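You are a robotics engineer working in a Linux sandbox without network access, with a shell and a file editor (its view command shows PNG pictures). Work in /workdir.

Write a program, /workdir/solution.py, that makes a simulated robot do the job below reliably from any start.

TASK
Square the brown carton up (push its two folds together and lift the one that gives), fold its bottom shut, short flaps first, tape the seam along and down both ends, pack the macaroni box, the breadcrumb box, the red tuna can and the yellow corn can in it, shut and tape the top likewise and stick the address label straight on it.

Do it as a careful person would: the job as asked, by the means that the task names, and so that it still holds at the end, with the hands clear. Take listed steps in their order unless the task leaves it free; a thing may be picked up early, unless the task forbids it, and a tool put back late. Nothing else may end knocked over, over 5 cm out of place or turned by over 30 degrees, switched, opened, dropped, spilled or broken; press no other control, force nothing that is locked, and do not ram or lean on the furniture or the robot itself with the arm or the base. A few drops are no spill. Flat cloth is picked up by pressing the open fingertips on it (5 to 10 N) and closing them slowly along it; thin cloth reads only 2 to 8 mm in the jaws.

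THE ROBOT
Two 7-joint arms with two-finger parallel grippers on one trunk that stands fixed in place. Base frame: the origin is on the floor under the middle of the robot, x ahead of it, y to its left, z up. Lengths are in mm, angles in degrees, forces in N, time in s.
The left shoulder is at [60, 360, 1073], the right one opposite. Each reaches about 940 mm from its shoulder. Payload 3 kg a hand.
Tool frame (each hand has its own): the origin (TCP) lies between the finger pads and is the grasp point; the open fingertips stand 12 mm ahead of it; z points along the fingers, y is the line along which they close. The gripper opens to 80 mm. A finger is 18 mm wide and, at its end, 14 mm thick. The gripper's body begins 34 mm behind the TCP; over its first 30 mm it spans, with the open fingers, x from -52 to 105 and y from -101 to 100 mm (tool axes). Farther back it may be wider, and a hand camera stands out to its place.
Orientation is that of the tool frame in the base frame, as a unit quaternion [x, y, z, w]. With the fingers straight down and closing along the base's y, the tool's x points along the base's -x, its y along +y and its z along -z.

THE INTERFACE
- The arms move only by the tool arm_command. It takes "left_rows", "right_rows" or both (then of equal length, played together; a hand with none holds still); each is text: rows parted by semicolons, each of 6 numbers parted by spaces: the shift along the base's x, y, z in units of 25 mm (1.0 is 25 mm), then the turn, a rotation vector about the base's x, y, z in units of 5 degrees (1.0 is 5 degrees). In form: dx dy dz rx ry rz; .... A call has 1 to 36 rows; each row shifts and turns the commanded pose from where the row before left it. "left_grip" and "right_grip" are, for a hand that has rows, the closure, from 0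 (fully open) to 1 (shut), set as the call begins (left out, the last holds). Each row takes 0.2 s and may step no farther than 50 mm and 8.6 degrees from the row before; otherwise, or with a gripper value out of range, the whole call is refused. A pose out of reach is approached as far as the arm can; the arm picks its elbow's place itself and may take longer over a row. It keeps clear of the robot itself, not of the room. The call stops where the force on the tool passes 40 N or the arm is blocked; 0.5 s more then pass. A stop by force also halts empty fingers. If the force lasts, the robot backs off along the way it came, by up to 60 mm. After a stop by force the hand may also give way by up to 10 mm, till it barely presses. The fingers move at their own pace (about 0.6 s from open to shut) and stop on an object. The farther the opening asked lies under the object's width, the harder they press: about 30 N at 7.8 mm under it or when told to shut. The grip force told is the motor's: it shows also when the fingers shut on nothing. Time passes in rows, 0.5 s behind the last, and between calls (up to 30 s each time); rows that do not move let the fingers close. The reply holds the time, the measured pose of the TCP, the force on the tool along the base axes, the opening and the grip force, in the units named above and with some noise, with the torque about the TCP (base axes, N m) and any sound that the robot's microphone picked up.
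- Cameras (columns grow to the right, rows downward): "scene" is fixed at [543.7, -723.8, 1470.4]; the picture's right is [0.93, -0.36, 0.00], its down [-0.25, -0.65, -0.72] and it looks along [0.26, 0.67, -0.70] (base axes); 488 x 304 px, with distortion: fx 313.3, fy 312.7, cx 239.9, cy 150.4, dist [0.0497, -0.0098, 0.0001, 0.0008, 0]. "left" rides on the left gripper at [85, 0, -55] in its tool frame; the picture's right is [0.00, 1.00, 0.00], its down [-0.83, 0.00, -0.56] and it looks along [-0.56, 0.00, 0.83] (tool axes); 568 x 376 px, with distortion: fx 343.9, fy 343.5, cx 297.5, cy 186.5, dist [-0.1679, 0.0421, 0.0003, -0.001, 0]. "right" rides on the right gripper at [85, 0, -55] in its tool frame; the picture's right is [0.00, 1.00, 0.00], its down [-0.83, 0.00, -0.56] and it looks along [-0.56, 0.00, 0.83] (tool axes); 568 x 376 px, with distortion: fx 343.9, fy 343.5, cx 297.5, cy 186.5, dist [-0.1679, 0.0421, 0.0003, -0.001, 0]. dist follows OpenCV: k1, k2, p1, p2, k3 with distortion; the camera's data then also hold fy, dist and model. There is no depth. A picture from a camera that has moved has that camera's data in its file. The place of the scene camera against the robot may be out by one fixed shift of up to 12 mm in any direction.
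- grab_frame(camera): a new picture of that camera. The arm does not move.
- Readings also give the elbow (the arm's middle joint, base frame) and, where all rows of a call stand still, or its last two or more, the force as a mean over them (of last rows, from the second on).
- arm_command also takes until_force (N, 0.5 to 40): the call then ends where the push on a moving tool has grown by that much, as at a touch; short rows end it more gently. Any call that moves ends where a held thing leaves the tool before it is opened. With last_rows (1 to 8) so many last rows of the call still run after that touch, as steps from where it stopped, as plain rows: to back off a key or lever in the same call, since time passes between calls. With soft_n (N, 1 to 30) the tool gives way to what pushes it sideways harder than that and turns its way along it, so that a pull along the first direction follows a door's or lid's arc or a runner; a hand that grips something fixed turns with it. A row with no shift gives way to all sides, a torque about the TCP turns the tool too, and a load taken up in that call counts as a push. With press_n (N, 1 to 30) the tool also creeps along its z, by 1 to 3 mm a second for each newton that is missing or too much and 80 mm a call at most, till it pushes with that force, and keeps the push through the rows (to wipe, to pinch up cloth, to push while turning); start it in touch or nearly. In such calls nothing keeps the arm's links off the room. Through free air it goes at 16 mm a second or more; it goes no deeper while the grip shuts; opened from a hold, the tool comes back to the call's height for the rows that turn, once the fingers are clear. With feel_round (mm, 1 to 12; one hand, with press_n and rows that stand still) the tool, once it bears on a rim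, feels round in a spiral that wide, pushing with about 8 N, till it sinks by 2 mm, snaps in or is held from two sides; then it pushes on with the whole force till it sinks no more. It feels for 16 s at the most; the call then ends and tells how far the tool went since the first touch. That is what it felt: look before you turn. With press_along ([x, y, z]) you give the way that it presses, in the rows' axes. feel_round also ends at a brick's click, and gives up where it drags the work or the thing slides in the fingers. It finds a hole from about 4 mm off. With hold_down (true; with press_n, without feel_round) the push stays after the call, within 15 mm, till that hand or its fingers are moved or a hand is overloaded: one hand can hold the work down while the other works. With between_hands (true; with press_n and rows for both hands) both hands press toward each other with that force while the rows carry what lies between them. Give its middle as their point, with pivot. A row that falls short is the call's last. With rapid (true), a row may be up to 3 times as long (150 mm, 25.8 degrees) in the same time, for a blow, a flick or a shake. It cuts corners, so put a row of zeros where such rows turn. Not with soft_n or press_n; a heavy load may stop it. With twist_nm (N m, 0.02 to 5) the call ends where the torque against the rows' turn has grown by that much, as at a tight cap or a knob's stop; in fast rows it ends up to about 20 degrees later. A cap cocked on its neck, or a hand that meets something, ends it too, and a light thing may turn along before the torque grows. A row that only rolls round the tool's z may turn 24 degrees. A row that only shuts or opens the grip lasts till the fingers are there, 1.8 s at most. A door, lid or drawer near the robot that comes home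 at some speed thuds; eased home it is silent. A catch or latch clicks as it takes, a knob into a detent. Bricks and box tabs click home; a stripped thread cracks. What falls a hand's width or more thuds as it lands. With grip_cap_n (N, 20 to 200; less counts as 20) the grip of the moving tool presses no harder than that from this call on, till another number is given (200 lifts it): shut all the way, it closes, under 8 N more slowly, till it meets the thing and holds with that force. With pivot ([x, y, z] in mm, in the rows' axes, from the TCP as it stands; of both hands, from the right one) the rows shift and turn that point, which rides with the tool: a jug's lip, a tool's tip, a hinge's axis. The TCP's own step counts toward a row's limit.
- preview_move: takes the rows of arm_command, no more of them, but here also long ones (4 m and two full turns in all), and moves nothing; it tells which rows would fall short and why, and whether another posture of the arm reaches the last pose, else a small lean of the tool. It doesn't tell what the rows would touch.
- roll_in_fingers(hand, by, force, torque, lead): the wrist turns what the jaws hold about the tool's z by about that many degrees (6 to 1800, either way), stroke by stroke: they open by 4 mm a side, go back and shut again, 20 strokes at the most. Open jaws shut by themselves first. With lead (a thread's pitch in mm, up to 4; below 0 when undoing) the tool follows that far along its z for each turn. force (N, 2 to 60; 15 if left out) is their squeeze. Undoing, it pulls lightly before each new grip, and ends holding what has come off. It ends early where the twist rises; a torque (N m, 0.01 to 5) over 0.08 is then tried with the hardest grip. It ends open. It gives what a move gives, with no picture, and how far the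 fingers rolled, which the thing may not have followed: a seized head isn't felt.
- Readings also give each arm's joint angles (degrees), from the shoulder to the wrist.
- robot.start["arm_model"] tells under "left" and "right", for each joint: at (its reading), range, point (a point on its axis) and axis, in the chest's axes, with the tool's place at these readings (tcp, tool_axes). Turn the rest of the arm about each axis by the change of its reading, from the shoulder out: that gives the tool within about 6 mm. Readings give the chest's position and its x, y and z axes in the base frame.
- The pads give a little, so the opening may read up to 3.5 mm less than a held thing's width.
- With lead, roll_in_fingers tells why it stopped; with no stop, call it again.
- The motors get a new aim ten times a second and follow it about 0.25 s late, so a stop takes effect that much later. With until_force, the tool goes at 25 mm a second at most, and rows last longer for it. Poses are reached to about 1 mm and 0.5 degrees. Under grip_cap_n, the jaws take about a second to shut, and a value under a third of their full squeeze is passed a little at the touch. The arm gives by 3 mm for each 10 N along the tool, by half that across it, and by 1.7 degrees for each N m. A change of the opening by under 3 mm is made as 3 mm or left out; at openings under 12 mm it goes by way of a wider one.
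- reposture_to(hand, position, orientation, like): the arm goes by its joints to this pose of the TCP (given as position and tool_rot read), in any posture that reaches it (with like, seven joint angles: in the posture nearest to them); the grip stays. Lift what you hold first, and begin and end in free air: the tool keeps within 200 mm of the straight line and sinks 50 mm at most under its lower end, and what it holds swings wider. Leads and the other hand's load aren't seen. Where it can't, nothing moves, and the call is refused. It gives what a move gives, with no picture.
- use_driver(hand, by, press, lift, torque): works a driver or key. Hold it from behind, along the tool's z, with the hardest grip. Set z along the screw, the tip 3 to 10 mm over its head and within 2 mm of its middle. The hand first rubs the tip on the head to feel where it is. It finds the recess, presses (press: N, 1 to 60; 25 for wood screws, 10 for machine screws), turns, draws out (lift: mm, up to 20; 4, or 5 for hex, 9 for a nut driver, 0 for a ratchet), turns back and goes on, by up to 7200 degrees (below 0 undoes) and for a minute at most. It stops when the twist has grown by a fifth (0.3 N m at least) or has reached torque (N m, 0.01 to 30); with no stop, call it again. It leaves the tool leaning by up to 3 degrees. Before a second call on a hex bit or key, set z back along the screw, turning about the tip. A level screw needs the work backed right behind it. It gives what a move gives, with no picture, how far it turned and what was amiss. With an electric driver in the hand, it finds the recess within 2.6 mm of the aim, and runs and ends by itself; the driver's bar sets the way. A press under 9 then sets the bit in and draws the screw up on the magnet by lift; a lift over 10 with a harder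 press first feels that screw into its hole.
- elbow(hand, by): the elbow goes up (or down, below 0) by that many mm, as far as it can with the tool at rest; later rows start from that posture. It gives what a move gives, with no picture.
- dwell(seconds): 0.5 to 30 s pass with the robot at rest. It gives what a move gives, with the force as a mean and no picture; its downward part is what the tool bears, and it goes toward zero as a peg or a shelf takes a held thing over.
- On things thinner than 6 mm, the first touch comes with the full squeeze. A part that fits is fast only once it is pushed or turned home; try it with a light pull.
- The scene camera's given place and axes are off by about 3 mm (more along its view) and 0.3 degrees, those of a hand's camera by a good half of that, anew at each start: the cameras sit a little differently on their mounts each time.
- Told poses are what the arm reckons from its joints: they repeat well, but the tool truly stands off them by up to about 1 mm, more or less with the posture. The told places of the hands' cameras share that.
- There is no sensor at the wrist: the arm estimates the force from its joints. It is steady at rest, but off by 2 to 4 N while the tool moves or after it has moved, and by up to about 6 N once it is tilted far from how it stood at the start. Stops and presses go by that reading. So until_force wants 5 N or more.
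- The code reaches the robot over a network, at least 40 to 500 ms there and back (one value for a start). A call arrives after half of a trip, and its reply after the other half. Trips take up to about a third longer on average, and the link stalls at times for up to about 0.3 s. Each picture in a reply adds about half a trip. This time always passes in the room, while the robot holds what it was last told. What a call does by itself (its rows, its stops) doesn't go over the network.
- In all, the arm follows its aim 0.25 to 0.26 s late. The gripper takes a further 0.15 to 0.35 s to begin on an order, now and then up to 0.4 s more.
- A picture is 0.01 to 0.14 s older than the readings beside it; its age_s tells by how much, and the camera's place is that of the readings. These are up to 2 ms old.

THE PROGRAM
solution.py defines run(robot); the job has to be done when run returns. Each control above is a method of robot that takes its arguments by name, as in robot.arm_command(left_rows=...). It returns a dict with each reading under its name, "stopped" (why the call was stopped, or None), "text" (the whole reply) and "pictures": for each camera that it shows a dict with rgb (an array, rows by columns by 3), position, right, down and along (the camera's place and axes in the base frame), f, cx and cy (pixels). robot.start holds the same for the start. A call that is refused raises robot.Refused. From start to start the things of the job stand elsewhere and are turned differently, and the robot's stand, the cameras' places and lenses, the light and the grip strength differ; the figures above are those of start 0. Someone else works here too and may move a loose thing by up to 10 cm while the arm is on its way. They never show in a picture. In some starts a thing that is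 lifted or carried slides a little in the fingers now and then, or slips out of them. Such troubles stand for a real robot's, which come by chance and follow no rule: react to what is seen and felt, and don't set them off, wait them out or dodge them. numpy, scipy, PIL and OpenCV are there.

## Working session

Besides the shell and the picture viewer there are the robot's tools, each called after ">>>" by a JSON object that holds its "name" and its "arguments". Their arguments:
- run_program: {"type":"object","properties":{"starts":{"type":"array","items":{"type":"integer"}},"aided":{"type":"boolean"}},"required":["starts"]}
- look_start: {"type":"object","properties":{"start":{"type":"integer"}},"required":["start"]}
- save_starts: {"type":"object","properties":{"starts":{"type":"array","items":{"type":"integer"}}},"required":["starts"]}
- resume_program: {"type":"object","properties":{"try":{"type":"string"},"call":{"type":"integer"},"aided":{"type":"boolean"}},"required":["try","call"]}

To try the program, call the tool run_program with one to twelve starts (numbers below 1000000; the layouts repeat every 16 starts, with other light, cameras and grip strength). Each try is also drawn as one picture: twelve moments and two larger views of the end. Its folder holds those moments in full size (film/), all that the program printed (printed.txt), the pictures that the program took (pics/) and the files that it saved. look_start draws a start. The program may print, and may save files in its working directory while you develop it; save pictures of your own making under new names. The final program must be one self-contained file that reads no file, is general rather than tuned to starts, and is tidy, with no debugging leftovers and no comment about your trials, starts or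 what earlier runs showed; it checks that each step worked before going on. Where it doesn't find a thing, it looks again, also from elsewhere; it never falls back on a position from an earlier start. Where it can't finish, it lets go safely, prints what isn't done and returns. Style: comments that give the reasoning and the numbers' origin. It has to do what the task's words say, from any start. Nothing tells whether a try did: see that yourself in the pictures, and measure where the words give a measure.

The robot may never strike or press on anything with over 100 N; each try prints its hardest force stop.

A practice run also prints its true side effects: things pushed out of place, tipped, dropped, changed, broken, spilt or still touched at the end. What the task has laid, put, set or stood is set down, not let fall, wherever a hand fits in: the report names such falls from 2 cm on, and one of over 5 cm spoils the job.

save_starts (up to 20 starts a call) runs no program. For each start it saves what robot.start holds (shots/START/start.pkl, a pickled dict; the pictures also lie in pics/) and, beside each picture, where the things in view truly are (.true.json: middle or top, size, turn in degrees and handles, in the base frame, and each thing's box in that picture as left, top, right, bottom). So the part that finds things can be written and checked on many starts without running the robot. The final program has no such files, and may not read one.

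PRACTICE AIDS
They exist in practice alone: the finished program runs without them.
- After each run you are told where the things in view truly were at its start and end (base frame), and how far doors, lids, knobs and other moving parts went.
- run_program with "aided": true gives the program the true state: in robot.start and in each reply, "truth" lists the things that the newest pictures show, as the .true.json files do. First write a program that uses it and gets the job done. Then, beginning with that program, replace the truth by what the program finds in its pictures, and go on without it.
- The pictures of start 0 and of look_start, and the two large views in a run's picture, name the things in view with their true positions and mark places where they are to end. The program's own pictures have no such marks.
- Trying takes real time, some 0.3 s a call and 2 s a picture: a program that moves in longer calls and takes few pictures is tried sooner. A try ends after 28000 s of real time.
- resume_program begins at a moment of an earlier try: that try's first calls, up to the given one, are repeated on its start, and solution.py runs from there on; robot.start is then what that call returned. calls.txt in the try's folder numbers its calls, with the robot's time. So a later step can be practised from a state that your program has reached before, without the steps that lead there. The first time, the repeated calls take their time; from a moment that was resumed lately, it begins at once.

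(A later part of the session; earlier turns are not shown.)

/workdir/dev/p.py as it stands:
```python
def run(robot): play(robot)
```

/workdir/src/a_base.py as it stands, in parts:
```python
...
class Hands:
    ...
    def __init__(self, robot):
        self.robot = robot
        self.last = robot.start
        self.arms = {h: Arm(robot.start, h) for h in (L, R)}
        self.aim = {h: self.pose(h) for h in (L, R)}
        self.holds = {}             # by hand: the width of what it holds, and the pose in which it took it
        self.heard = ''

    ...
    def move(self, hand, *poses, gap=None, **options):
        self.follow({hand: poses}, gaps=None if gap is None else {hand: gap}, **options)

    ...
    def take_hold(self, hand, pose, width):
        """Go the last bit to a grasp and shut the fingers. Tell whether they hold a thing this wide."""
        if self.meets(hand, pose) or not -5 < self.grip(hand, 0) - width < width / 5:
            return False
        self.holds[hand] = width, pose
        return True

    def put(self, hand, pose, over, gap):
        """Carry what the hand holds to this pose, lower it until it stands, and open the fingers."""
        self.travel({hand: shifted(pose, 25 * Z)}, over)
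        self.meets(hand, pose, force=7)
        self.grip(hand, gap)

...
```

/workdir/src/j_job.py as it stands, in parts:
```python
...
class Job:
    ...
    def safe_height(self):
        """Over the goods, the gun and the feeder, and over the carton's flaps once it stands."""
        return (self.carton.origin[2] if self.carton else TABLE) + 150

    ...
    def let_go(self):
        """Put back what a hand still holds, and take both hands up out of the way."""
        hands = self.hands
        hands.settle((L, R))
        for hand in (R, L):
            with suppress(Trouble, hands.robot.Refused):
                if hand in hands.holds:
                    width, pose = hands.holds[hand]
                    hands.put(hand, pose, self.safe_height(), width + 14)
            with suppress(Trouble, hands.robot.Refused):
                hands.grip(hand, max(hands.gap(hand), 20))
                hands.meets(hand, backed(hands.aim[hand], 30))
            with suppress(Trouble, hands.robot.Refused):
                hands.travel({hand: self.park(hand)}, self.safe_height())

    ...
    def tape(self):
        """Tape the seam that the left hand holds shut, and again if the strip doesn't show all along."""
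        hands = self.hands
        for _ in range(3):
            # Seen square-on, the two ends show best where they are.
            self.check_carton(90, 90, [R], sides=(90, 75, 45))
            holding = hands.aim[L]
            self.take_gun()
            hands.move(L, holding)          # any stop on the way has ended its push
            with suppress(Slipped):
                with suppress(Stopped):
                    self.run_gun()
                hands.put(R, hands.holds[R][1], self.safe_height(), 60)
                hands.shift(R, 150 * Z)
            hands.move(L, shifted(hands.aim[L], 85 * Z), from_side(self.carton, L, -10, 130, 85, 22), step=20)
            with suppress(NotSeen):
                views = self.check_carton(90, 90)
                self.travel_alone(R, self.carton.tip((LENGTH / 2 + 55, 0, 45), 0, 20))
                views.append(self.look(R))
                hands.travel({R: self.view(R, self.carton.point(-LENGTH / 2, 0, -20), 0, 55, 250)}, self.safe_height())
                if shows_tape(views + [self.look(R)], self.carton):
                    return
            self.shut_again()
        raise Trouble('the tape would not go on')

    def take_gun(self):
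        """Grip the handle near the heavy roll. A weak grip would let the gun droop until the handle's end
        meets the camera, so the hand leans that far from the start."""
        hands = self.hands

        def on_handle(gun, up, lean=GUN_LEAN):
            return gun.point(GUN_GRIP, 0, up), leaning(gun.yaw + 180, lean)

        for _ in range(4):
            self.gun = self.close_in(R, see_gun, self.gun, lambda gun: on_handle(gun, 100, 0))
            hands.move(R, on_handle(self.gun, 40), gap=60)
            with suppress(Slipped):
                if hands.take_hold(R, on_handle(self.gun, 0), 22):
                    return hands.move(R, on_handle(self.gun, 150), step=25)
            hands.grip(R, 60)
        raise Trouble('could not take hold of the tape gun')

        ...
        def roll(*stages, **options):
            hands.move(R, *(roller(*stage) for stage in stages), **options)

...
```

View /tmp/m.png

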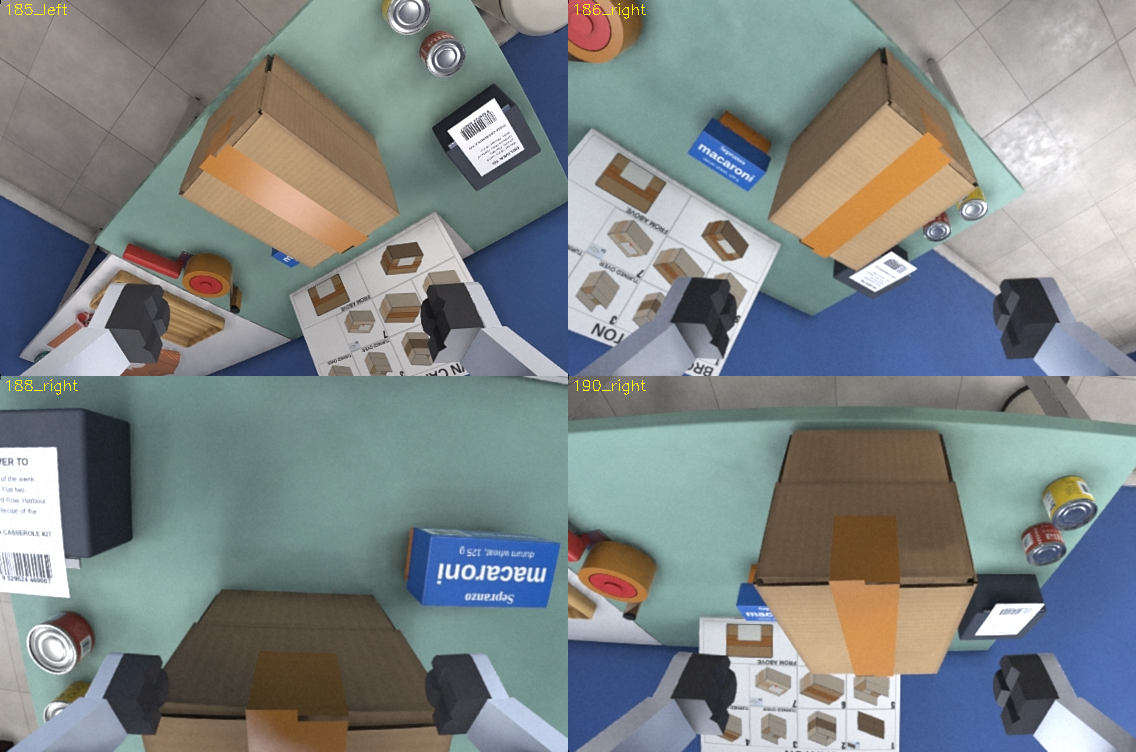

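```bash
cd /workdir; python3 - <<'E'
p='src/j_job.py'; s=open(p).read()
def rep(a,b):
    global s
    assert s.count(a)==1,a; s=s.replace(a,b)
rep('''        hands = self.hands
        for _ in range(3):
            # Seen square-on''','''        hands, home = self.hands, None
        for _ in range(3):
            # Seen square-on''')
rep('''            self.take_gun()
''','''            home = self.take_gun(home)
''')
rep('''                hands.put(R, hands.holds[R][1], self.safe_height(), 60)
''','''                hands.put(R, home, self.safe_height(), 60)
''')
rep('''    def take_gun(self):
        """Grip the handle near the heavy roll. A weak grip would let the gun droop until the handle's end
        meets the camera, so the hand leans that far from the start."""''','''    def take_gun(self, home):
        """Grip the handle near the heavy roll. A weak grip would let the gun droop until the handle's end
        meets the camera, so the hand leans that far from the start. Gives home, the pose that puts the gun
        back where it lay before any slip."""''')
rep('''            hands.move(R, on_handle(self.gun, 40), gap=60)
            with suppress(Slipped):
                if hands.take_hold(R, on_handle(self.gun, 0), 22):
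                    return hands.move(R, on_handle(self.gun, 150), step=25)
''','''            home = home or on_handle(self.gun, 0)
            hands.move(R, on_handle(self.gun, 40), gap=60)
            with suppress(Slipped):
                if hands.take_hold(R, on_handle(self.gun, 0), 22):
                    hands.holds[R] = 22, home
                    hands.move(R, on_handle(self.gun, 150), step=25)
                    return home
''')
rep("""        self.holds = {}             # by hand: the width of what it holds, and the pose in which it took it""","") if False else None
open(p,'w').write(s)
p='src/a_base.py'; s=open(p).read()
rep("and the pose in which it took it","and the pose that puts it back")
open(p,'w').write(s)
E
dev/b p.py
```

```text
(no output)
```

>>> {"name": "run_program", "arguments": {"starts": [21,22,16,1,10,14,5,11], "aided": true}}

```text
start 21: the program ran to its end; ended at 845 s after 331 calls; force stops 0; side effects: none; picture: runs/060_start21/film.png
truly, at the start (base frame, mm): brown carton middle [723.0, -225.0, 752.0], turned -90.0 degrees; macaroni box middle [919.0, -110.0, 770.0], turned 51.0 degrees; brown carton inside top [678.0, -225.0, 828.0], turned -90.0 degrees; breadcrumb box middle [939.0, -292.0, 767.0], turned -68.0 degrees; red tuna can middle [752.0, 11.0, 769.0], turned -93.0 degrees; yellow corn can middle [634.0, 60.0, 771.0], turned 133.0 degrees; address label middle [848.0, 45.0, 825.0], turned -90.0 degrees; label feeder middle [874.0, 45.0, 787.0], turned -90.0 degrees; brown carton back bottom flap middle [634.0, -375.0, 761.0], turned to 0.0 degrees (shut 90.0, open 0.0); brown carton front bottom flap middle [634.0, -225.0, 752.0], turned to 0.0 degrees (shut 90.0, open 0.0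); brown carton left bottom flap middle [638.0, -190.0, 758.0], turned to 0.0 degrees (shut 90.0, open 0.0); brown carton back wall middle [723.0, -375.0, 761.0], turned to 178.0 degrees (shut 90.0, open 0.0); brown carton left wall middle [723.0, -190.0, 758.0], turned to 2.0 degrees (shut 90.0, open 0.0)
truly, at the end (base frame, mm): brown carton middle [674.0, -253.0, 802.0], turned -180.0 degrees; address label middle [667.0, -143.0, 855.0], turned -90.0 degrees; brown carton right top flap middle [596.0, -175.0, 849.0], turned to 89.9 degrees (shut 90.0, open 0.0); brown carton back top flap middle [667.0, -138.0, 853.0], turned to 90.2 degrees (shut 90.0, open 0.0); brown carton front top flap middle [674.0, -215.0, 853.0], turned to 90.2 degrees (shut 90.0, open 0.0); brown carton right wall middle [558.0, -177.0, 802.0], turned to 87.4 degrees (shut 90.0, open 0.0); brown carton back wall middle [666.0, -99.0, 802.0], turned to 92.6 degrees (shut 90.0, open 0.0); brown carton left top flap middle [744.0, -177.0, 849.0], turned to 89.9 degrees (shut 90.0, open 0.0); brown carton left wall middle [782.0, -175.0, 802.0], turned to 87.4 degrees (shut 90.0, open 0.0)
truly, parts that move: brown carton back bottom flap turns from 90 (shut) to 0 (open) degrees: 0 at the start, -61.6 to 90.4 on the way, 90 at the end; brown carton front bottom flap turns from 90 (shut) to 0 (open) degrees: 0 at the start, -62.4 to 90.3 on the way, 90 at the end; brown carton left bottom flap turns from 90 (shut) to 0 (open) degrees: 0 at the start, 0 to 126.5 on the way, 89.7 at the end; brown carton back wall turns from 90 (shut) to 0 (open) degrees: 178 at the start, 45 to 178 on the way, 92.6 at the end; brown carton left wall turns from 90 (shut) to 0 (open) degrees: 2 at the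 start, 2 to 135 on the way, 87.4 at the end; brown carton back top flap turns from 90 (shut) to 0 (open) degrees: 0 at the start, -81.9 to 90.3 on the way, 90.2 at the end; brown carton left top flap turns from 90 (shut) to 0 (open) degrees: 0 at the start, 0 to 117 on the way, 89.9 at the end; brown carton front top flap turns from 90 (shut) to 0 (open) degrees: 0 at the start, -82 to 90.3 on the way, 90.2 at the end

start 22: the program ran to its end; ended at 892 s after 379 calls; force stops 0; side effects: none; picture: runs/060_start22/film.png
truly, at the start (base frame, mm): brown carton middle [661.0, -131.0, 752.0], turned -73.0 degrees; macaroni box middle [926.0, -165.0, 770.0], turned 75.0 degrees; brown carton inside top [618.0, -144.0, 828.0], turned -73.0 degrees; breadcrumb box middle [920.0, -310.0, 767.0], turned 9.0 degrees; red tuna can middle [783.0, 64.0, 769.0], turned -161.0 degrees; yellow corn can middle [700.0, 169.0, 771.0], turned -120.0 degrees; address label middle [888.0, 78.0, 825.0], turned -92.0 degrees; brown carton back bottom flap middle [619.0, -300.0, 761.0], turned to 0.0 degrees (shut 90.0, open 0.0); brown carton right bottom flap middle [632.0, -333.0, 754.0], turned to -0.0 degrees (shut 90.0, open 0.0); brown carton front bottom flap middle [576.0, -157.0, 752.0], turned to 0.0 degrees (shut 90.0, open 0.0); brown carton left bottom flap middle [570.0, -122.0, 758.0], turned to 0.0 degrees (shut 90.0, open 0.0); brown carton back wall middle [704.0, -275.0, 761.0], turned to 178.0 degrees (shut 90.0, open 0.0); brown carton right wall middle [714.0, -309.0, 754.0], turned to 2.0 degrees (shut 90.0, open 0.0); label feeder middle [914.0, 77.0, 787.0], turned -92.0 degrees; brown carton left wall middle [651.0, -98.0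, 758.0], turned to 2.0 degrees (shut 90.0, open 0.0); brown carton left top flap middle [732.0, -73.0, 758.0], turned to 0.0 degrees (shut 90.0, open 0.0)
truly, at the end (base frame, mm): brown carton middle [658.0, -209.0, 802.0], turned 180.0 degrees; address label middle [650.0, -98.0, 855.0], turned -91.0 degrees; brown carton right top flap middle [582.0, -131.0, 849.0], turned to 89.9 degrees (shut 90.0, open 0.0); brown carton back top flap middle [652.0, -94.0, 853.0], turned to 90.2 degrees (shut 90.0, open 0.0); brown carton front top flap middle [658.0, -171.0, 853.0], turned to 90.2 degrees (shut 90.0, open 0.0); brown carton right wall middle [543.0, -132.0, 802.0], turned to 87.5 degrees (shut 90.0, open 0.0); brown carton back wall middle [652.0, -56.0, 802.0], turned to 92.5 degrees (shut 90.0, open 0.0); brown carton left top flap middle [729.0, -134.0, 849.0], turned to 89.9 degrees (shut 90.0, open 0.0); brown carton back bottom flap middle [652.0, -94.0, 752.0], turned to 90.0 degrees (shut 90.0, open 0.0); brown carton left wall middle [767.0, -133.0, 802.0], turned to 87.5 degrees (shut 90.0, open 0.0)
truly, parts that move: brown carton back bottom flap turns from 90 (shut) to 0 (open) degrees: 0 at the start, -62.4 to 90.3 on the way, 90 at the end; brown carton right bottom flap turns from 90 (shut) to 0 (open) degrees: -0 at the start, -0.9 to 127.9 on the way, 89.7 at the end; brown carton front bottom flap turns from 90 (shut) to 0 (open) degrees: 0 at the start, -62.9 to 90.3 on the way, 90 at the end; brown carton left bottom flap turns from 90 (shut) to 0 (open) degrees: 0 at the start, 0 to 125.5 on the way, 89.7 at the end; brown carton back wall turns from 90 (shut) to 0 (open) degrees: 178 at the start, 45 to 178 on the way, 92.5 at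 the end; brown carton right wall turns from 90 (shut) to 0 (open) degrees: 2 at the start, 2 to 135 on the way, 87.5 at the end; brown carton left wall turns from 90 (shut) to 0 (open) degrees: 2 at the start, 2 to 135 on the way, 87.5 at the end; brown carton left top flap turns from 90 (shut) to 0 (open) degrees: 0 at the start, 0 to 125.1 on the way, 89.9 at the end

start 16: the program ran to its end; ended at 894 s after 342 calls; force stops 0; side effects: none; picture: runs/060_start16/film.png
truly, at the start (base frame, mm): brown carton middle [718.0, -132.0, 752.0], turned -92.0 degrees; macaroni box middle [911.0, -155.0, 770.0], turned 178.0 degrees; brown carton inside top [673.0, -130.0, 828.0], turned -92.0 degrees; breadcrumb box middle [900.0, -293.0, 767.0], turned -114.0 degrees; red tuna can middle [740.0, 150.0, 769.0], turned 91.0 degrees; yellow corn can middle [752.0, 65.0, 771.0], turned -135.0 degrees; address label middle [853.0, 62.0, 825.0], turned -94.0 degrees; brown carton back bottom flap middle [623.0, -278.0, 761.0], turned to 0.0 degrees (shut 90.0, open 0.0); brown carton right bottom flap middle [625.0, -313.0, 754.0], turned to -0.0 degrees (shut 90.0, open 0.0); brown carton front bottom flap middle [629.0, -128.0, 752.0], turned to 0.0 degrees (shut 90.0, open 0.0); brown carton left bottom flap middle [634.0, -93.0, 758.0], turned to 0.0 degrees (shut 90.0, open 0.0); brown carton back wall middle [711.0, -282.0, 761.0], turned to 178.0 degrees (shut 90.0, open 0.0); brown carton right wall middle [710.0, -317.0, 754.0], turned to 2.0 degrees (shut 90.0, open 0.0); brown carton left wall middle [719.0, -97.0, 758.0], turned to 2.0 degrees (shut 90.0, open 0.0); brown carton back top flap middle [800.0, -285.0, 761.0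], turned to 0.0 degrees (shut 90.0, open 0.0); brown carton front top flap middle [807.0, -136.0, 752.0], turned to 0.0 degrees (shut 90.0, open 0.0)
truly, at the end (base frame, mm): brown carton middle [705.0, -209.0, 802.0], turned -179.0 degrees; address label middle [700.0, -97.0, 855.0], turned -89.0 degrees; brown carton right top flap middle [628.0, -132.0, 849.0], turned to 89.9 degrees (shut 90.0, open 0.0); brown carton back top flap middle [698.0, -94.0, 853.0], turned to 90.2 degrees (shut 90.0, open 0.0); brown carton front top flap middle [705.0, -171.0, 853.0], turned to 90.2 degrees (shut 90.0, open 0.0); brown carton back wall middle [697.0, -56.0, 802.0], turned to 92.3 degrees (shut 90.0, open 0.0); brown carton right wall middle [589.0, -134.0, 802.0], turned to 87.7 degrees (shut 90.0, open 0.0); brown carton left top flap middle [775.0, -133.0, 849.0], turned to 89.9 degrees (shut 90.0, open 0.0); brown carton left wall middle [813.0, -131.0, 802.0], turned to 87.7 degrees (shut 90.0, open 0.0); red tape gun middle [777.0, -466.0, 779.0], turned 14.0 degrees
truly, parts that move: brown carton back bottom flap turns from 90 (shut) to 0 (open) degrees: 0 at the start, -62.8 to 90.3 on the way, 90 at the end; brown carton right bottom flap turns from 90 (shut) to 0 (open) degrees: -0 at the start, -1.3 to 127.7 on the way, 89.7 at the end; brown carton front bottom flap turns from 90 (shut) to 0 (open) degrees: 0 at the start, -63.8 to 90.3 on the way, 90 at the end; brown carton left bottom flap turns from 90 (shut) to 0 (open) degrees: 0 at the start, 0 to 126.8 on the way, 89.7 at the end; brown carton back wall turns from 90 (shut) to 0 (open) degrees: 178 at the start, 45 to 178 on the way, 92.3 at the end; brown carton right wall turns from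 90 (shut) to 0 (open) degrees: 2 at the start, 2 to 135 on the way, 87.7 at the end; brown carton left wall turns from 90 (shut) to 0 (open) degrees: 2 at the start, 2 to 135 on the way, 87.7 at the end; brown carton back top flap turns from 90 (shut) to 0 (open) degrees: 0 at the start, -82.4 to 90.3 on the way, 90.2 at the end

start 1: the program ran to its end; ended at 856 s after 342 calls; force stops 0; side effects: kit carton back top is still touched; kit carton front top is still touched; picture: runs/060_start1/film.png
truly, at the start (base frame, mm): brown carton middle [723.0, -275.0, 752.0], turned -90.0 degrees; macaroni box middle [915.0, -227.0, 770.0], turned -168.0 degrees; brown carton inside top [678.0, -275.0, 828.0], turned -90.0 degrees; breadcrumb box middle [909.0, -411.0, 767.0], turned -99.0 degrees; red tuna can middle [589.0, -2.0, 769.0], turned 174.0 degrees; yellow corn can middle [741.0, -17.0, 771.0], turned 44.0 degrees; address label middle [848.0, -5.0, 825.0], turned -90.0 degrees; brown carton back bottom flap middle [634.0, -425.0, 761.0], turned to 0.0 degrees (shut 90.0, open 0.0); brown carton right bottom flap middle [638.0, -460.0, 754.0], turned to -0.0 degrees (shut 90.0, open 0.0); brown carton front bottom flap middle [634.0, -275.0, 752.0], turned to 0.0 degrees (shut 90.0, open 0.0); brown carton back wall middle [723.0, -425.0, 761.0], turned to 178.0 degrees (shut 90.0, open 0.0); brown carton left bottom flap middle [638.0, -240.0, 758.0], turned to 0.0 degrees (shut 90.0, open 0.0); brown carton left wall middle [723.0, -240.0, 758.0], turned to 2.0 degrees (shut 90.0, open 0.0); brown carton back top flap middle [812.0, -425.0, 761.0], turned to 0.0 degrees (shut 90.0, open 0.0); red tape gun middle [747.0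, -646.0, 779.0], turned 10.0 degrees; label feeder middle [874.0, -5.0, 787.0], turned -90.0 degrees
truly, at the end (base frame, mm): brown carton middle [661.0, -252.0, 802.0], turned 178.0 degrees; macaroni box middle [736.0, -166.0, 777.0], turned -92.0 degrees; breadcrumb box middle [657.0, -172.0, 770.0], turned -91.0 degrees; red tuna can middle [656.0, -201.0, 806.0], turned 172.0 degrees; address label middle [848.0, -5.0, 825.0], turned -90.0 degrees; brown carton right top flap middle [586.0, -172.0, 849.0], turned to 90.0 degrees (shut 90.0, open 0.0); brown carton right wall middle [548.0, -173.0, 802.0], turned to 87.5 degrees (shut 90.0, open 0.0); brown carton back top flap middle [657.0, -137.0, 853.0], turned to 90.3 degrees (shut 90.0, open 0.0); brown carton front top flap middle [662.0, -214.0, 853.0], turned to 90.3 degrees (shut 90.0, open 0.0); brown carton back wall middle [658.0, -99.0, 802.0], turned to 92.5 degrees (shut 90.0, open 0.0); brown carton left top flap middle [733.0, -179.0, 849.0], turned to 90.0 degrees (shut 90.0, open 0.0); brown carton left bottom flap middle [733.0, -179.0, 755.0], turned to 89.7 degrees (shut 90.0, open 0.0); brown carton left wall middle [771.0, -178.0, 802.0], turned to 87.5 degrees (shut 90.0, open 0.0); label feeder middle [874.0, -5.0, 787.0], turned -90.0 degrees; red tape gun middle [856.0, -343.0, 821.0], turned -43.0 degrees
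truly, parts that move: brown carton back bottom flap turns from 90 (shut) to 0 (open) degrees: 0 at the start, -62.5 to 90.3 on the way, 90 at the end; brown carton right bottom flap turns from 90 (shut) to 0 (open) degrees: -0 at the start, -1.3 to 128.1 on the way, 89.7 at the end; brown carton front bottom flap turns from 90 (shut) to 0 (open) degrees: 0 at the start, -63.7 to 90.3 on the way, 90 at the end; brown carton back wall turns from 90 (shut) to 0 (open) degrees: 178 at the start, 45 to 178 on the way, 92.5 at the end; brown carton left bottom flap turns from 90 (shut) to 0 (open) degrees: 0 at the start, 0 to 127.8 on the way, 89.7 at the end; brown carton left wall turns from 90 (shut) to 0 (open) degrees: 2 at the start, 2 to 135 on the way, 87.5 at the end; brown carton back top flap turns from 90 (shut) to 0 (open) degrees: 0 at the start, -81.9 to 90.3 on the way, 90.3 at the end; brown carton left top flap turns from 90 (shut) to 0 (open) degrees: 0 at the start, 0 to 124.8 on the way, 90 at the end
FAILED tape the top did not see the tape gun

start 10: the program ran to its end; ended at 874 s after 359 calls; force stops 0; side effects: none; picture: runs/060_start10/film.png
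truly, at the start (base frame, mm): brown carton middle [723.0, -175.0, 752.0], turned -90.0 degrees; macaroni box middle [918.0, -100.0, 770.0], turned -87.0 degrees; brown carton inside top [678.0, -175.0, 828.0], turned -90.0 degrees; breadcrumb box middle [916.0, -215.0, 767.0], turned -178.0 degrees; red tuna can middle [691.0, 9.0, 769.0], turned -167.0 degrees; yellow corn can middle [601.0, -8.0, 771.0], turned 174.0 degrees; address label middle [848.0, 95.0, 825.0], turned -90.0 degrees; brown carton back bottom flap middle [634.0, -325.0, 761.0], turned to 0.0 degrees (shut 90.0, open 0.0); brown carton right bottom flap middle [638.0, -360.0, 754.0], turned to -0.0 degrees (shut 90.0, open 0.0); brown carton front bottom flap middle [634.0, -175.0, 752.0], turned to 0.0 degrees (shut 90.0, open 0.0); brown carton back wall middle [723.0, -325.0, 761.0], turned to 178.0 degrees (shut 90.0, open 0.0); brown carton right wall middle [723.0, -360.0, 754.0], turned to 2.0 degrees (shut 90.0, open 0.0); brown carton left bottom flap middle [638.0, -140.0, 758.0], turned to 0.0 degrees (shut 90.0, open 0.0); brown carton left wall middle [723.0, -140.0, 758.0], turned to 2.0 degrees (shut 90.0, open 0.0)
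truly, at the end (base frame, mm): brown carton middle [709.0, -253.0, 802.0], turned -179.0 degrees; address label middle [704.0, -143.0, 855.0], turned -88.0 degrees; brown carton right top flap middle [630.0, -177.0, 849.0], turned to 89.9 degrees (shut 90.0, open 0.0); brown carton back top flap middle [700.0, -138.0, 853.0], turned to 90.2 degrees (shut 90.0, open 0.0); brown carton front top flap middle [708.0, -215.0, 853.0], turned to 90.2 degrees (shut 90.0, open 0.0); brown carton back wall middle [699.0, -100.0, 802.0], turned to 92.6 degrees (shut 90.0, open 0.0); brown carton right wall middle [592.0, -179.0, 802.0], turned to 87.4 degrees (shut 90.0, open 0.0); brown carton left top flap middle [778.0, -176.0, 849.0], turned to 89.9 degrees (shut 90.0, open 0.0); brown carton left wall middle [816.0, -173.0, 802.0], turned to 87.4 degrees (shut 90.0, open 0.0); red tape gun middle [753.0, -544.0, 779.0], turned 11.0 degrees
truly, parts that move: brown carton back bottom flap turns from 90 (shut) to 0 (open) degrees: 0 at the start, -61.2 to 90.3 on the way, 90 at the end; brown carton right bottom flap turns from 90 (shut) to 0 (open) degrees: -0 at the start, -0.8 to 126 on the way, 89.7 at the end; brown carton front bottom flap turns from 90 (shut) to 0 (open) degrees: 0 at the start, -62.6 to 90.3 on the way, 90 at the end; brown carton back wall turns from 90 (shut) to 0 (open) degrees: 178 at the start, 45 to 178 on the way, 92.6 at the end; brown carton right wall turns from 90 (shut) to 0 (open) degrees: 2 at the start, 2 to 135 on the way, 87.4 at the end; brown carton left bottom flap turns from 90 (shut) to 0 (open) degrees: 0 at the start, 0 to 123.1 on the way, 89.7 at the end; brown carton left wall turns from 90 (shut) to 0 (open) degrees: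 2 at the start, 2 to 135 on the way, 87.4 at the end; brown carton back top flap turns from 90 (shut) to 0 (open) degrees: 0 at the start, -81.9 to 90.3 on the way, 90.2 at the end

start 14: the program ran to its end; ended at 987 s after 345 calls; force stops 0; side effects: none; picture: runs/060_start14/film.png
truly, at the start (base frame, mm): macaroni box middle [900.0, -194.0, 770.0], turned 89.0 degrees; brown carton inside top [678.0, -225.0, 828.0], turned -90.0 degrees; breadcrumb box middle [900.0, -381.0, 767.0], turned 116.0 degrees; red tuna can middle [606.0, 68.0, 769.0], turned 83.0 degrees; yellow corn can middle [596.0, -59.0, 771.0], turned -109.0 degrees; address label middle [848.0, 45.0, 825.0], turned -90.0 degrees; brown carton back bottom flap middle [634.0, -375.0, 761.0], turned to 0.0 degrees (shut 90.0, open 0.0); brown carton front bottom flap middle [634.0, -225.0, 752.0], turned to 0.0 degrees (shut 90.0, open 0.0); brown carton right bottom flap middle [638.0, -410.0, 754.0], turned to -0.0 degrees (shut 90.0, open 0.0); brown carton left bottom flap middle [638.0, -190.0, 758.0], turned to 0.0 degrees (shut 90.0, open 0.0); brown carton back wall middle [723.0, -375.0, 761.0], turned to 178.0 degrees (shut 90.0, open 0.0); brown carton right wall middle [723.0, -410.0, 754.0], turned to 2.0 degrees (shut 90.0, open 0.0); brown carton left wall middle [723.0, -190.0, 758.0], turned to 2.0 degrees (shut 90.0, open 0.0); brown carton back top flap middle [812.0, -375.0, 761.0], turned to 0.0 degrees (shut 90.0, open 0.0); brown carton front top flap middle [812.0, -225.0, 752.0], turned to 0.0 degrees (shut 90.0, open 0.0); brown carton right top flap middle [808.0, -410.0, 754.0], turned to -0.0 degrees (shut 90.0, open 0.0)
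truly, at the end (base frame, mm): brown carton middle [700.0, -252.0, 802.0], turned -178.0 degrees; address label middle [693.0, -141.0, 855.0], turned -88.0 degrees; brown carton right top flap middle [621.0, -176.0, 849.0], turned to 89.9 degrees (shut 90.0, open 0.0); brown carton back top flap middle [691.0, -137.0, 853.0], turned to 90.2 degrees (shut 90.0, open 0.0); brown carton front top flap middle [699.0, -214.0, 853.0], turned to 90.2 degrees (shut 90.0, open 0.0); brown carton back wall middle [690.0, -99.0, 802.0], turned to 92.4 degrees (shut 90.0, open 0.0); brown carton right wall middle [583.0, -178.0, 802.0], turned to 87.6 degrees (shut 90.0, open 0.0); brown carton left top flap middle [769.0, -175.0, 849.0], turned to 89.9 degrees (shut 90.0, open 0.0); brown carton left wall middle [807.0, -172.0, 802.0], turned to 87.6 degrees (shut 90.0, open 0.0)
truly, parts that move: brown carton back bottom flap turns from 90 (shut) to 0 (open) degrees: 0 at the start, -62.1 to 90.3 on the way, 90 at the end; brown carton front bottom flap turns from 90 (shut) to 0 (open) degrees: 0 at the start, -63.1 to 90.3 on the way, 90 at the end; brown carton right bottom flap turns from 90 (shut) to 0 (open) degrees: -0 at the start, -1.5 to 125 on the way, 89.7 at the end; brown carton left bottom flap turns from 90 (shut) to 0 (open) degrees: 0 at the start, 0 to 127.8 on the way, 89.7 at the end; brown carton back wall turns from 90 (shut) to 0 (open) degrees: 178 at the start, 45 to 178 on the way, 92.4 at the end; brown carton right wall turns from 90 (shut) to 0 (open) degrees: 2 at the start, 2 to 135.1 on the way, 87.6 at the end; brown carton left wall turns from 90 (shut) to 0 (open) degrees: 2 at the start, 2 to 135.1 on the way, 87.6 at the end; brown carton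 back top flap turns from 90 (shut) to 0 (open) degrees: 0 at the start, -81.9 to 90.3 on the way, 90.2 at the end

start 5: the program ran to its end; ended at 891 s after 364 calls; force stops 0; side effects: none; picture: runs/060_start5/film.png
truly, at the start (base frame, mm): brown carton middle [723.0, -225.0, 752.0], turned -90.0 degrees; macaroni box middle [919.0, -110.0, 770.0], turned 51.0 degrees; brown carton inside top [678.0, -225.0, 828.0], turned -90.0 degrees; breadcrumb box middle [939.0, -292.0, 767.0], turned -68.0 degrees; red tuna can middle [752.0, 11.0, 769.0], turned -93.0 degrees; yellow corn can middle [634.0, 60.0, 771.0], turned 133.0 degrees; address label middle [848.0, 45.0, 825.0], turned -90.0 degrees; brown carton back bottom flap middle [634.0, -375.0, 761.0], turned to 0.0 degrees (shut 90.0, open 0.0); brown carton right bottom flap middle [638.0, -410.0, 754.0], turned to -0.0 degrees (shut 90.0, open 0.0); brown carton front bottom flap middle [634.0, -225.0, 752.0], turned to 0.0 degrees (shut 90.0, open 0.0); brown carton back wall middle [723.0, -375.0, 761.0], turned to 178.0 degrees (shut 90.0, open 0.0); label feeder middle [874.0, 45.0, 787.0], turned -90.0 degrees; brown carton right wall middle [723.0, -410.0, 754.0], turned to 2.0 degrees (shut 90.0, open 0.0); brown carton left bottom flap middle [638.0, -190.0, 758.0], turned to 0.0 degrees (shut 90.0, open 0.0); brown carton left wall middle [723.0, -190.0, 758.0], turned to 2.0 degrees (shut 90.0, open 0.0)
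truly, at the end (base frame, mm): brown carton middle [692.0, -251.0, 802.0], turned -180.0 degrees; address label middle [687.0, -141.0, 855.0], turned -90.0 degrees; brown carton right top flap middle [615.0, -173.0, 849.0], turned to 89.9 degrees (shut 90.0, open 0.0); brown carton back top flap middle [686.0, -136.0, 853.0], turned to 90.2 degrees (shut 90.0, open 0.0); brown carton front top flap middle [692.0, -213.0, 853.0], turned to 90.2 degrees (shut 90.0, open 0.0); brown carton right wall middle [577.0, -175.0, 802.0], turned to 87.5 degrees (shut 90.0, open 0.0); brown carton back wall middle [686.0, -98.0, 802.0], turned to 92.5 degrees (shut 90.0, open 0.0); brown carton left top flap middle [763.0, -176.0, 849.0], turned to 89.9 degrees (shut 90.0, open 0.0); brown carton left wall middle [801.0, -174.0, 802.0], turned to 87.5 degrees (shut 90.0, open 0.0)
truly, parts that move: brown carton back bottom flap turns from 90 (shut) to 0 (open) degrees: 0 at the start, -62.6 to 90.3 on the way, 90 at the end; brown carton right bottom flap turns from 90 (shut) to 0 (open) degrees: -0 at the start, -1.8 to 128.2 on the way, 89.7 at the end; brown carton front bottom flap turns from 90 (shut) to 0 (open) degrees: 0 at the start, -62.5 to 90.3 on the way, 90 at the end; brown carton back wall turns from 90 (shut) to 0 (open) degrees: 178 at the start, 45 to 178 on the way, 92.5 at the end; brown carton right wall turns from 90 (shut) to 0 (open) degrees: 2 at the start, 2 to 135 on the way, 87.5 at the end; brown carton left bottom flap turns from 90 (shut) to 0 (open) degrees: 0 at the start, 0 to 127.8 on the way, 89.7 at the end; brown carton left wall turns from 90 (shut) to 0 (open) degrees: 2 at the start, 2 to 135 on the way, 87.5 at the end; brown carton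 back top flap turns from 90 (shut) to 0 (open) degrees: 0 at the start, -81.5 to 90.3 on the way, 90.2 at the end

start 11: the program ran to its end; ended at 805 s after 320 calls; force stops 0; side effects: none; picture: runs/060_start11/film.png
truly, at the start (base frame, mm): brown carton middle [723.0, -125.0, 752.0], turned -90.0 degrees; macaroni box middle [917.0, -98.0, 770.0], turned 162.0 degrees; brown carton inside top [678.0, -125.0, 828.0], turned -90.0 degrees; breadcrumb box middle [922.0, -239.0, 767.0], turned 145.0 degrees; red tuna can middle [578.0, 109.0, 769.0], turned 2.0 degrees; yellow corn can middle [645.0, 199.0, 771.0], turned 38.0 degrees; address label middle [848.0, 145.0, 825.0], turned -90.0 degrees; brown carton back bottom flap middle [634.0, -275.0, 761.0], turned to 0.0 degrees (shut 90.0, open 0.0); brown carton back wall middle [723.0, -275.0, 761.0], turned to 178.0 degrees (shut 90.0, open 0.0); brown carton front bottom flap middle [634.0, -125.0, 752.0], turned to 0.0 degrees (shut 90.0, open 0.0); brown carton left bottom flap middle [638.0, -90.0, 758.0], turned to 0.0 degrees (shut 90.0, open 0.0); brown carton back top flap middle [812.0, -275.0, 761.0], turned to 0.0 degrees (shut 90.0, open 0.0); brown carton left wall middle [723.0, -90.0, 758.0], turned to 2.0 degrees (shut 90.0, open 0.0); red tape gun middle [747.0, -496.0, 779.0], turned 10.0 degrees; brown carton front top flap middle [812.0, -125.0, 752.0], turned to 0.0 degrees (shut 90.0, open 0.0); label feeder middle [874.0, 145.0, 787.0], turned -90.0 degrees
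truly, at the end (base frame, mm): brown carton middle [697.0, -200.0, 802.0], turned -179.0 degrees; address label middle [687.0, -87.0, 855.0], turned -90.0 degrees; brown carton right top flap middle [619.0, -122.0, 849.0], turned to 89.9 degrees (shut 90.0, open 0.0); brown carton back top flap middle [689.0, -85.0, 853.0], turned to 90.2 degrees (shut 90.0, open 0.0); brown carton front top flap middle [697.0, -162.0, 853.0], turned to 90.2 degrees (shut 90.0, open 0.0); brown carton right wall middle [581.0, -124.0, 802.0], turned to 87.5 degrees (shut 90.0, open 0.0); brown carton back wall middle [689.0, -46.0, 802.0], turned to 92.5 degrees (shut 90.0, open 0.0); brown carton left top flap middle [767.0, -124.0, 849.0], turned to 89.9 degrees (shut 90.0, open 0.0); brown carton left wall middle [805.0, -122.0, 802.0], turned to 87.5 degrees (shut 90.0, open 0.0)
truly, parts that move: brown carton back bottom flap turns from 90 (shut) to 0 (open) degrees: 0 at the start, -62.6 to 90.3 on the way, 90 at the end; brown carton back wall turns from 90 (shut) to 0 (open) degrees: 178 at the start, 45 to 178 on the way, 92.5 at the end; brown carton front bottom flap turns from 90 (shut) to 0 (open) degrees: 0 at the start, -62.9 to 90.3 on the way, 90 at the end; brown carton left bottom flap turns from 90 (shut) to 0 (open) degrees: 0 at the start, 0 to 125.4 on the way, 89.7 at the end; brown carton back top flap turns from 90 (shut) to 0 (open) degrees: 0 at the start, -82.8 to 90.3 on the way, 90.2 at the end; brown carton left wall turns from 90 (shut) to 0 (open) degrees: 2 at the start, 2 to 135 on the way, 87.5 at the end; brown carton front top flap turns from 90 (shut) to 0 (open) degrees: 0 at the start, -82.8 to 90.3 on the way, 90.2 at the end; brown carton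 left top flap turns from 90 (shut) to 0 (open) degrees: 0 at the start, 0 to 124.5 on the way, 89.9 at the end
```

```bash
cd /workdir; W=170 dev/s 060_start1/ 2>/dev/null | tail -5; f=runs/060_start1/log.txt; grep -n "STEP 14" $f; grep -v TRUTH $f | sed -n '/STEP 14/,$p' | sed 's/ T [-0-9. ]* g/ g/; s/ q [-0-9 ]*/ /; s/  */ /g' | cut -c1-200 | head -60; grep TRUTH $f | tail -5 | grep -o 'red tape gun[^;]*'
```

```text
/workdir/runs/060_start1/log.txt: File "solution.py", line 636, in best_fit
/workdir/runs/060_start1/log.txt: raise NotSeen('did not see ' + what)
/workdir/runs/060_start1/log.txt:<run_path>.NotSeen: did not see the tape gun
/workdir/runs/060_start1/log.txt:
/workdir/runs/060_start1/printed.txt:FAILED tape the top did not see the tape gun
532:STEP 14 tape the top
STEP 14 tape the top
#303 t775 r look_at_c:899 e0.5/0.3 668.4 -379.9 1115.6 F 0.9 1.2 -0.6 g80.0 
#304 pic right
SEE carton [ 659.8 -174.7 854.5] y-2.3 [79.3 77.9 82.8 89.9 -2.8] q0.98/0.99/178 ERR [0.8 1.3 0. ] -0.3
#305 t780 r close_in:869 e0.3/0.3 714.2 -667.8 878.9 F 0.0 -0.1 0.1 g80.0 
#306 pic right
SEE gun [ 660.6 -677.2 779. ] y369.8 [35.] q1.00/1.00/190 ERR [0.6 1.8 0. ] -0.2
#307 t782 r take_gun:1426 e1.1/0.2 716.0 -667.2 819.9 F 1.4 -0.6 -0.6 g60.0 
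#308 t784 r take_gun:1428 e1.1/0.2 716.1 -667.6 780.0 F -1.2 -0.3 1.8 g60.0 
#309 t786 r take_gun:1428 e1.0/0.2 716.2 -667.9 779.9 F -2.6 0.0 1.6 g21.9 
#310 t788 r take_gun:1430 e0.4/0.7 715.4 -667.9 929.0 F 1.0 -1.3 -4.5 g21.9 
#311 t789 l tape:1397 e8.4/0.3 586.6 -169.2 868.8 F -0.1 -0.1 13.6 g61.8 
#312 t792 r run_gun:1450 e282.1/69.6 763.0 -453.8 1040.4 F 0.6 -0.1 -1.4 g0.0 heard: thud | stopped in row 9 (right hand): the held thing left the tool; the commanded pose is now the measured one
#313 t795 l tape:1403 e3.2/0.4 655.1 -37.0 949.2 F -0.3 -0.2 -3.2 g61.9 
#314 t800 l look_at_c:899 e4.4/0.4 524.7 -28.7 1111.8 F -0.3 0.4 -4.0 g80.0 
#314 t800 r look_at_c:899 e1.9/0.3 523.8 -322.0 1115.7 F 0.4 0.6 -0.6 g79.8 
#315 pic left
#316 pic right
SEE carton NOT the long flaps stand at 56 and 108 degrees
#317 t803 l look_at_c:899 e0.4/0.1 491.7 -72.1 1116.3 F 0.5 0.2 -3.7 g80.0 
#317 t803 r look_at_c:899 e0.6/0.3 492.0 -277.4 1116.5 F 0.4 -0.5 0.4 g79.8 
#318 pic left
#319 pic right
SEE carton [ 659.8 -176. 854.5] y-2.0 [91.7 99.5 36.6 90. -2.2] q0.81/0.87/342 ERR [0.8 0. 0. ] 0.0
#320 t808 r travel_al:923 e0.6/0.3 820.7 -181.0 911.2 F 0.9 -2.3 0.1 g79.8 
#320 t808 l travel_al:923 e0.9/0.2 519.9 165.5 1099.2 F 0.5 0.0 -3.8 g80.0 
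#321 pic right
#322 t815 r tape:1408 e1.7/0.7 443.2 -170.9 956.8 F -0.7 -2.1 1.2 g79.8 
#323 pic right
#324 t820 l shut_agai:1370 e1.2/0.3 617.8 -110.0 921.4 F -0.4 -0.1 -1.9 g80.0 
#324 t820 r shut_agai:1370 e1.1/0.4 728.3 -241.3 915.1 F 0.6 0.4 -1.3 g0.0 
#325 t823 r shut_agai:1371 e5.7/0.5 729.5 -206.3 873.3 F -1.5 0.6 11.8 g0.0 
#326 t825 l hold_shut:1383 e0.4/0.2 588.3 -152.3 940.0 F 0.2 1.7 -3.7 g61.9 
#327 t829 l hold_shut:1384 e8.4/0.6 588.1 -171.9 868.8 F -0.1 -0.5 11.2 g61.8 
#328 t832 r hold_shut:1385 e1.3/0.4 724.8 -303.3 949.0 F -0.2 1.1 -0.8 g0.0 
#329 t838 r look_at_c:899 e1.0/0.4 670.3 -381.0 1115.6 F 1.6 0.2 -0.5 g79.8 
#330 t840 r reposture_to 670.1 -380.8 1115.7 F 0.9 -0.8 -0.9 g79.8 
#331 pic right
SEE carton [ 660.4 -174.4 854.5] y-1.5 [78.9 90. 92.6 89.5 -3. ] q0.90/0.90/155 ERR [0.9 1.1 0. ] 0.5
#332 t844 r close_in:869 e1.0/0.1 716.4 -668.4 879.4 F -0.5 0.0 0.8 g79.8 
#333 pic right
SEE gun NOT did not see the tape gun
#334 t848 r from_abov:856 e0.4/0.3 590.0 -379.8 1130.4 F 1.2 -0.8 -0.1 g79.8 
#335 pic right
SEE gun NOT did not see the tape gun
#336 t850 r from_abov:856 e0.2/0.3 500.1 -519.9 1129.8 F 0.6 -0.3 -0.9 g79.8 
#337 pic right
SEE gun NOT did not see the tape gun
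#338 t853 r from_abov:856 e0.5/0.5 649.8 -429.6 1129.9 F 0.5 1.2 0.0 g79.8 
#339 pic right
SEE gun NOT did not see the tape gun
uring handling of the above exception, another exception occurred:

Traceback (most recent call last):
 File "solution.py", line 1770, in play
 try: step()
 ~~~~^^
 File "solution.py", line 1396, in tape
 home = self.take_gun(home)
 File "solution.py", line 1424, in take_gun
```

View /workdir/runs/060_start1/film.png

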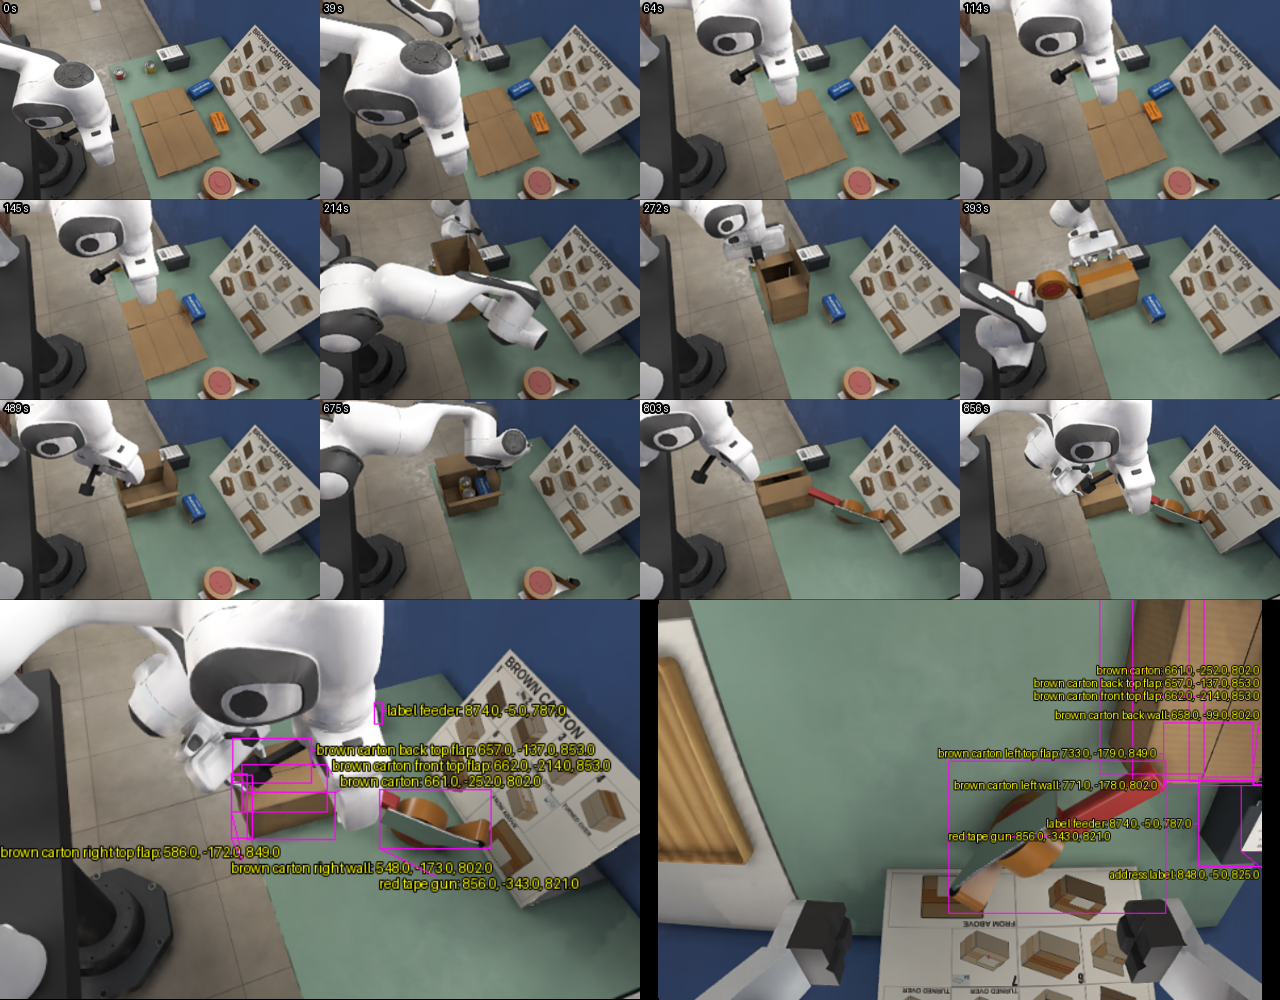

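```bash
cd /workdir; for f in runs/0[456]*/log.txt; do grep -H -n "held thing left" $f | sed 's/ T [-0-9. ]* g/ g/; s/ q [-0-9 ]*/ /; s/runs.//; s/log.txt//; s/the commanded.*//' | cut -c1-190; done; grep -h "grasp_force" runs/060_start1/*.txt | head -3; ls runs/060_start1; ls -d runs/04* runs/05* | wc -l
```

```text
041_start0/:109:#52 t88 r pick:994 e1.0/0.3 860.0 -151.7 854.4 F -2.3 -1.6 -0.4 g0.0 stopped in row 5 (right hand): the held thing left the tool; 
046_start21/:473:#264 t645 l pack:1514 e49.1/2.3 675.8 -92.3 1004.9 F 0.0 1.1 -1.5 g0.0 heard: thud | stopped in row 8 (left hand): the held thing left the tool; 
048_start21/:265:#139 t345 r run_gun:1433 e137.2/70.5 771.5 -297.5 1133.7 F 0.9 1.4 0.5 g0.0 heard: thud | stopped in row 31 (right hand): the held thing left the tool; 
054_start1/:300:#157 t378 r take_gun:1425 e51.8/0.5 715.1 -667.7 877.2 F -0.8 0.1 -0.3 g0.0 stopped in row 4 (right hand): the held thing left the tool; 
054_start10/:49:#22 t34 l pick:980 e0.8/0.3 601.9 -8.7 872.6 F -0.7 0.4 0.0 g27.6 stopped in row 5 (left hand): the held thing left the tool; 
054_start10/:303:#160 t361 r take_gun:1425 e59.5/0.4 712.7 -569.9 869.5 F 0.9 -1.1 -0.6 g0.0 stopped in row 4 (right hand): the held thing left the tool; 
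054_start10/:365:#207 t494 r run_gun:1449 e5.2/9.0 780.7 -170.9 1068.0 F 2.7 2.2 -0.2 g0.0 stopped in row 4 (right hand): the held thing left the tool; 
054_start13/:391:#216 t559 r pick:980 e0.8/0.3 824.6 -345.8 858.2 F -1.6 -3.2 1.1 g28.1 stopped in row 5 (right hand): the held thing left the tool; 
056_start10/:4:#155 t360 r run:1799 e0.5/0.2 697.9 -572.3 808.9 F 1.3 -0.8 -1.7 g0.0 stopped in row 2 (right hand): the held thing left the tool; 
060_start1/:404:#221 t549 r pick:980 e0.9/0.3 827.6 -346.7 859.5 F 0.6 1.4 -0.1 g38.8 stopped in row 5 (right hand): the held thing left the tool; 
060_start1/:546:#312 t792 r run_gun:1450 e282.1/69.6 763.0 -453.8 1040.4 F 0.6 -0.1 -1.4 g0.0 heard: thud | stopped in row 9 (right hand): the held thing left the tool; 
060_start10/:24:#10 t17 l shift_goo:1020 e76.9/0.3 719.0 65.3 883.9 F -0.4 1.4 0.5 g0.0 heard: thud | stopped in row 12 (left hand): the held thing left the tool; 
060_start11/:458:#264 t670 r take_gun:1430 e61.0/0.3 713.9 -518.7 868.0 F 0.9 0.0 1.3 g0.0 stopped in row 4 (right hand): the held thing left the tool; 
060_start21/:507:#296 t767 r tape:1401 e164.8/0.4 717.3 -618.3 968.8 F -0.1 -1.9 0.4 g0.0 heard: thud | stopped in row 25 (right hand): the held thing left the tool; 
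060_start5/:145:#69 t124 r pick:980 e0.6/0.4 850.4 -182.6 863.3 F -0.4 2.1 -0.2 g28.3 stopped in row 5 (right hand): the held thing left the tool; 
calls.txt
ck_s1.pkl
ck_s10.pkl
ck_s11.pkl
ck_s12.pkl
ck_s13.pkl
ck_s14.pkl
ck_s2.pkl
ck_s3.pkl
ck_s4.pkl
ck_s5.pkl
ck_s6.pkl
ck_s7.pkl
ck_s8.pkl
ck_s9.pkl
film
film.png
log.txt
pics
printed.txt
solution.py
46
```

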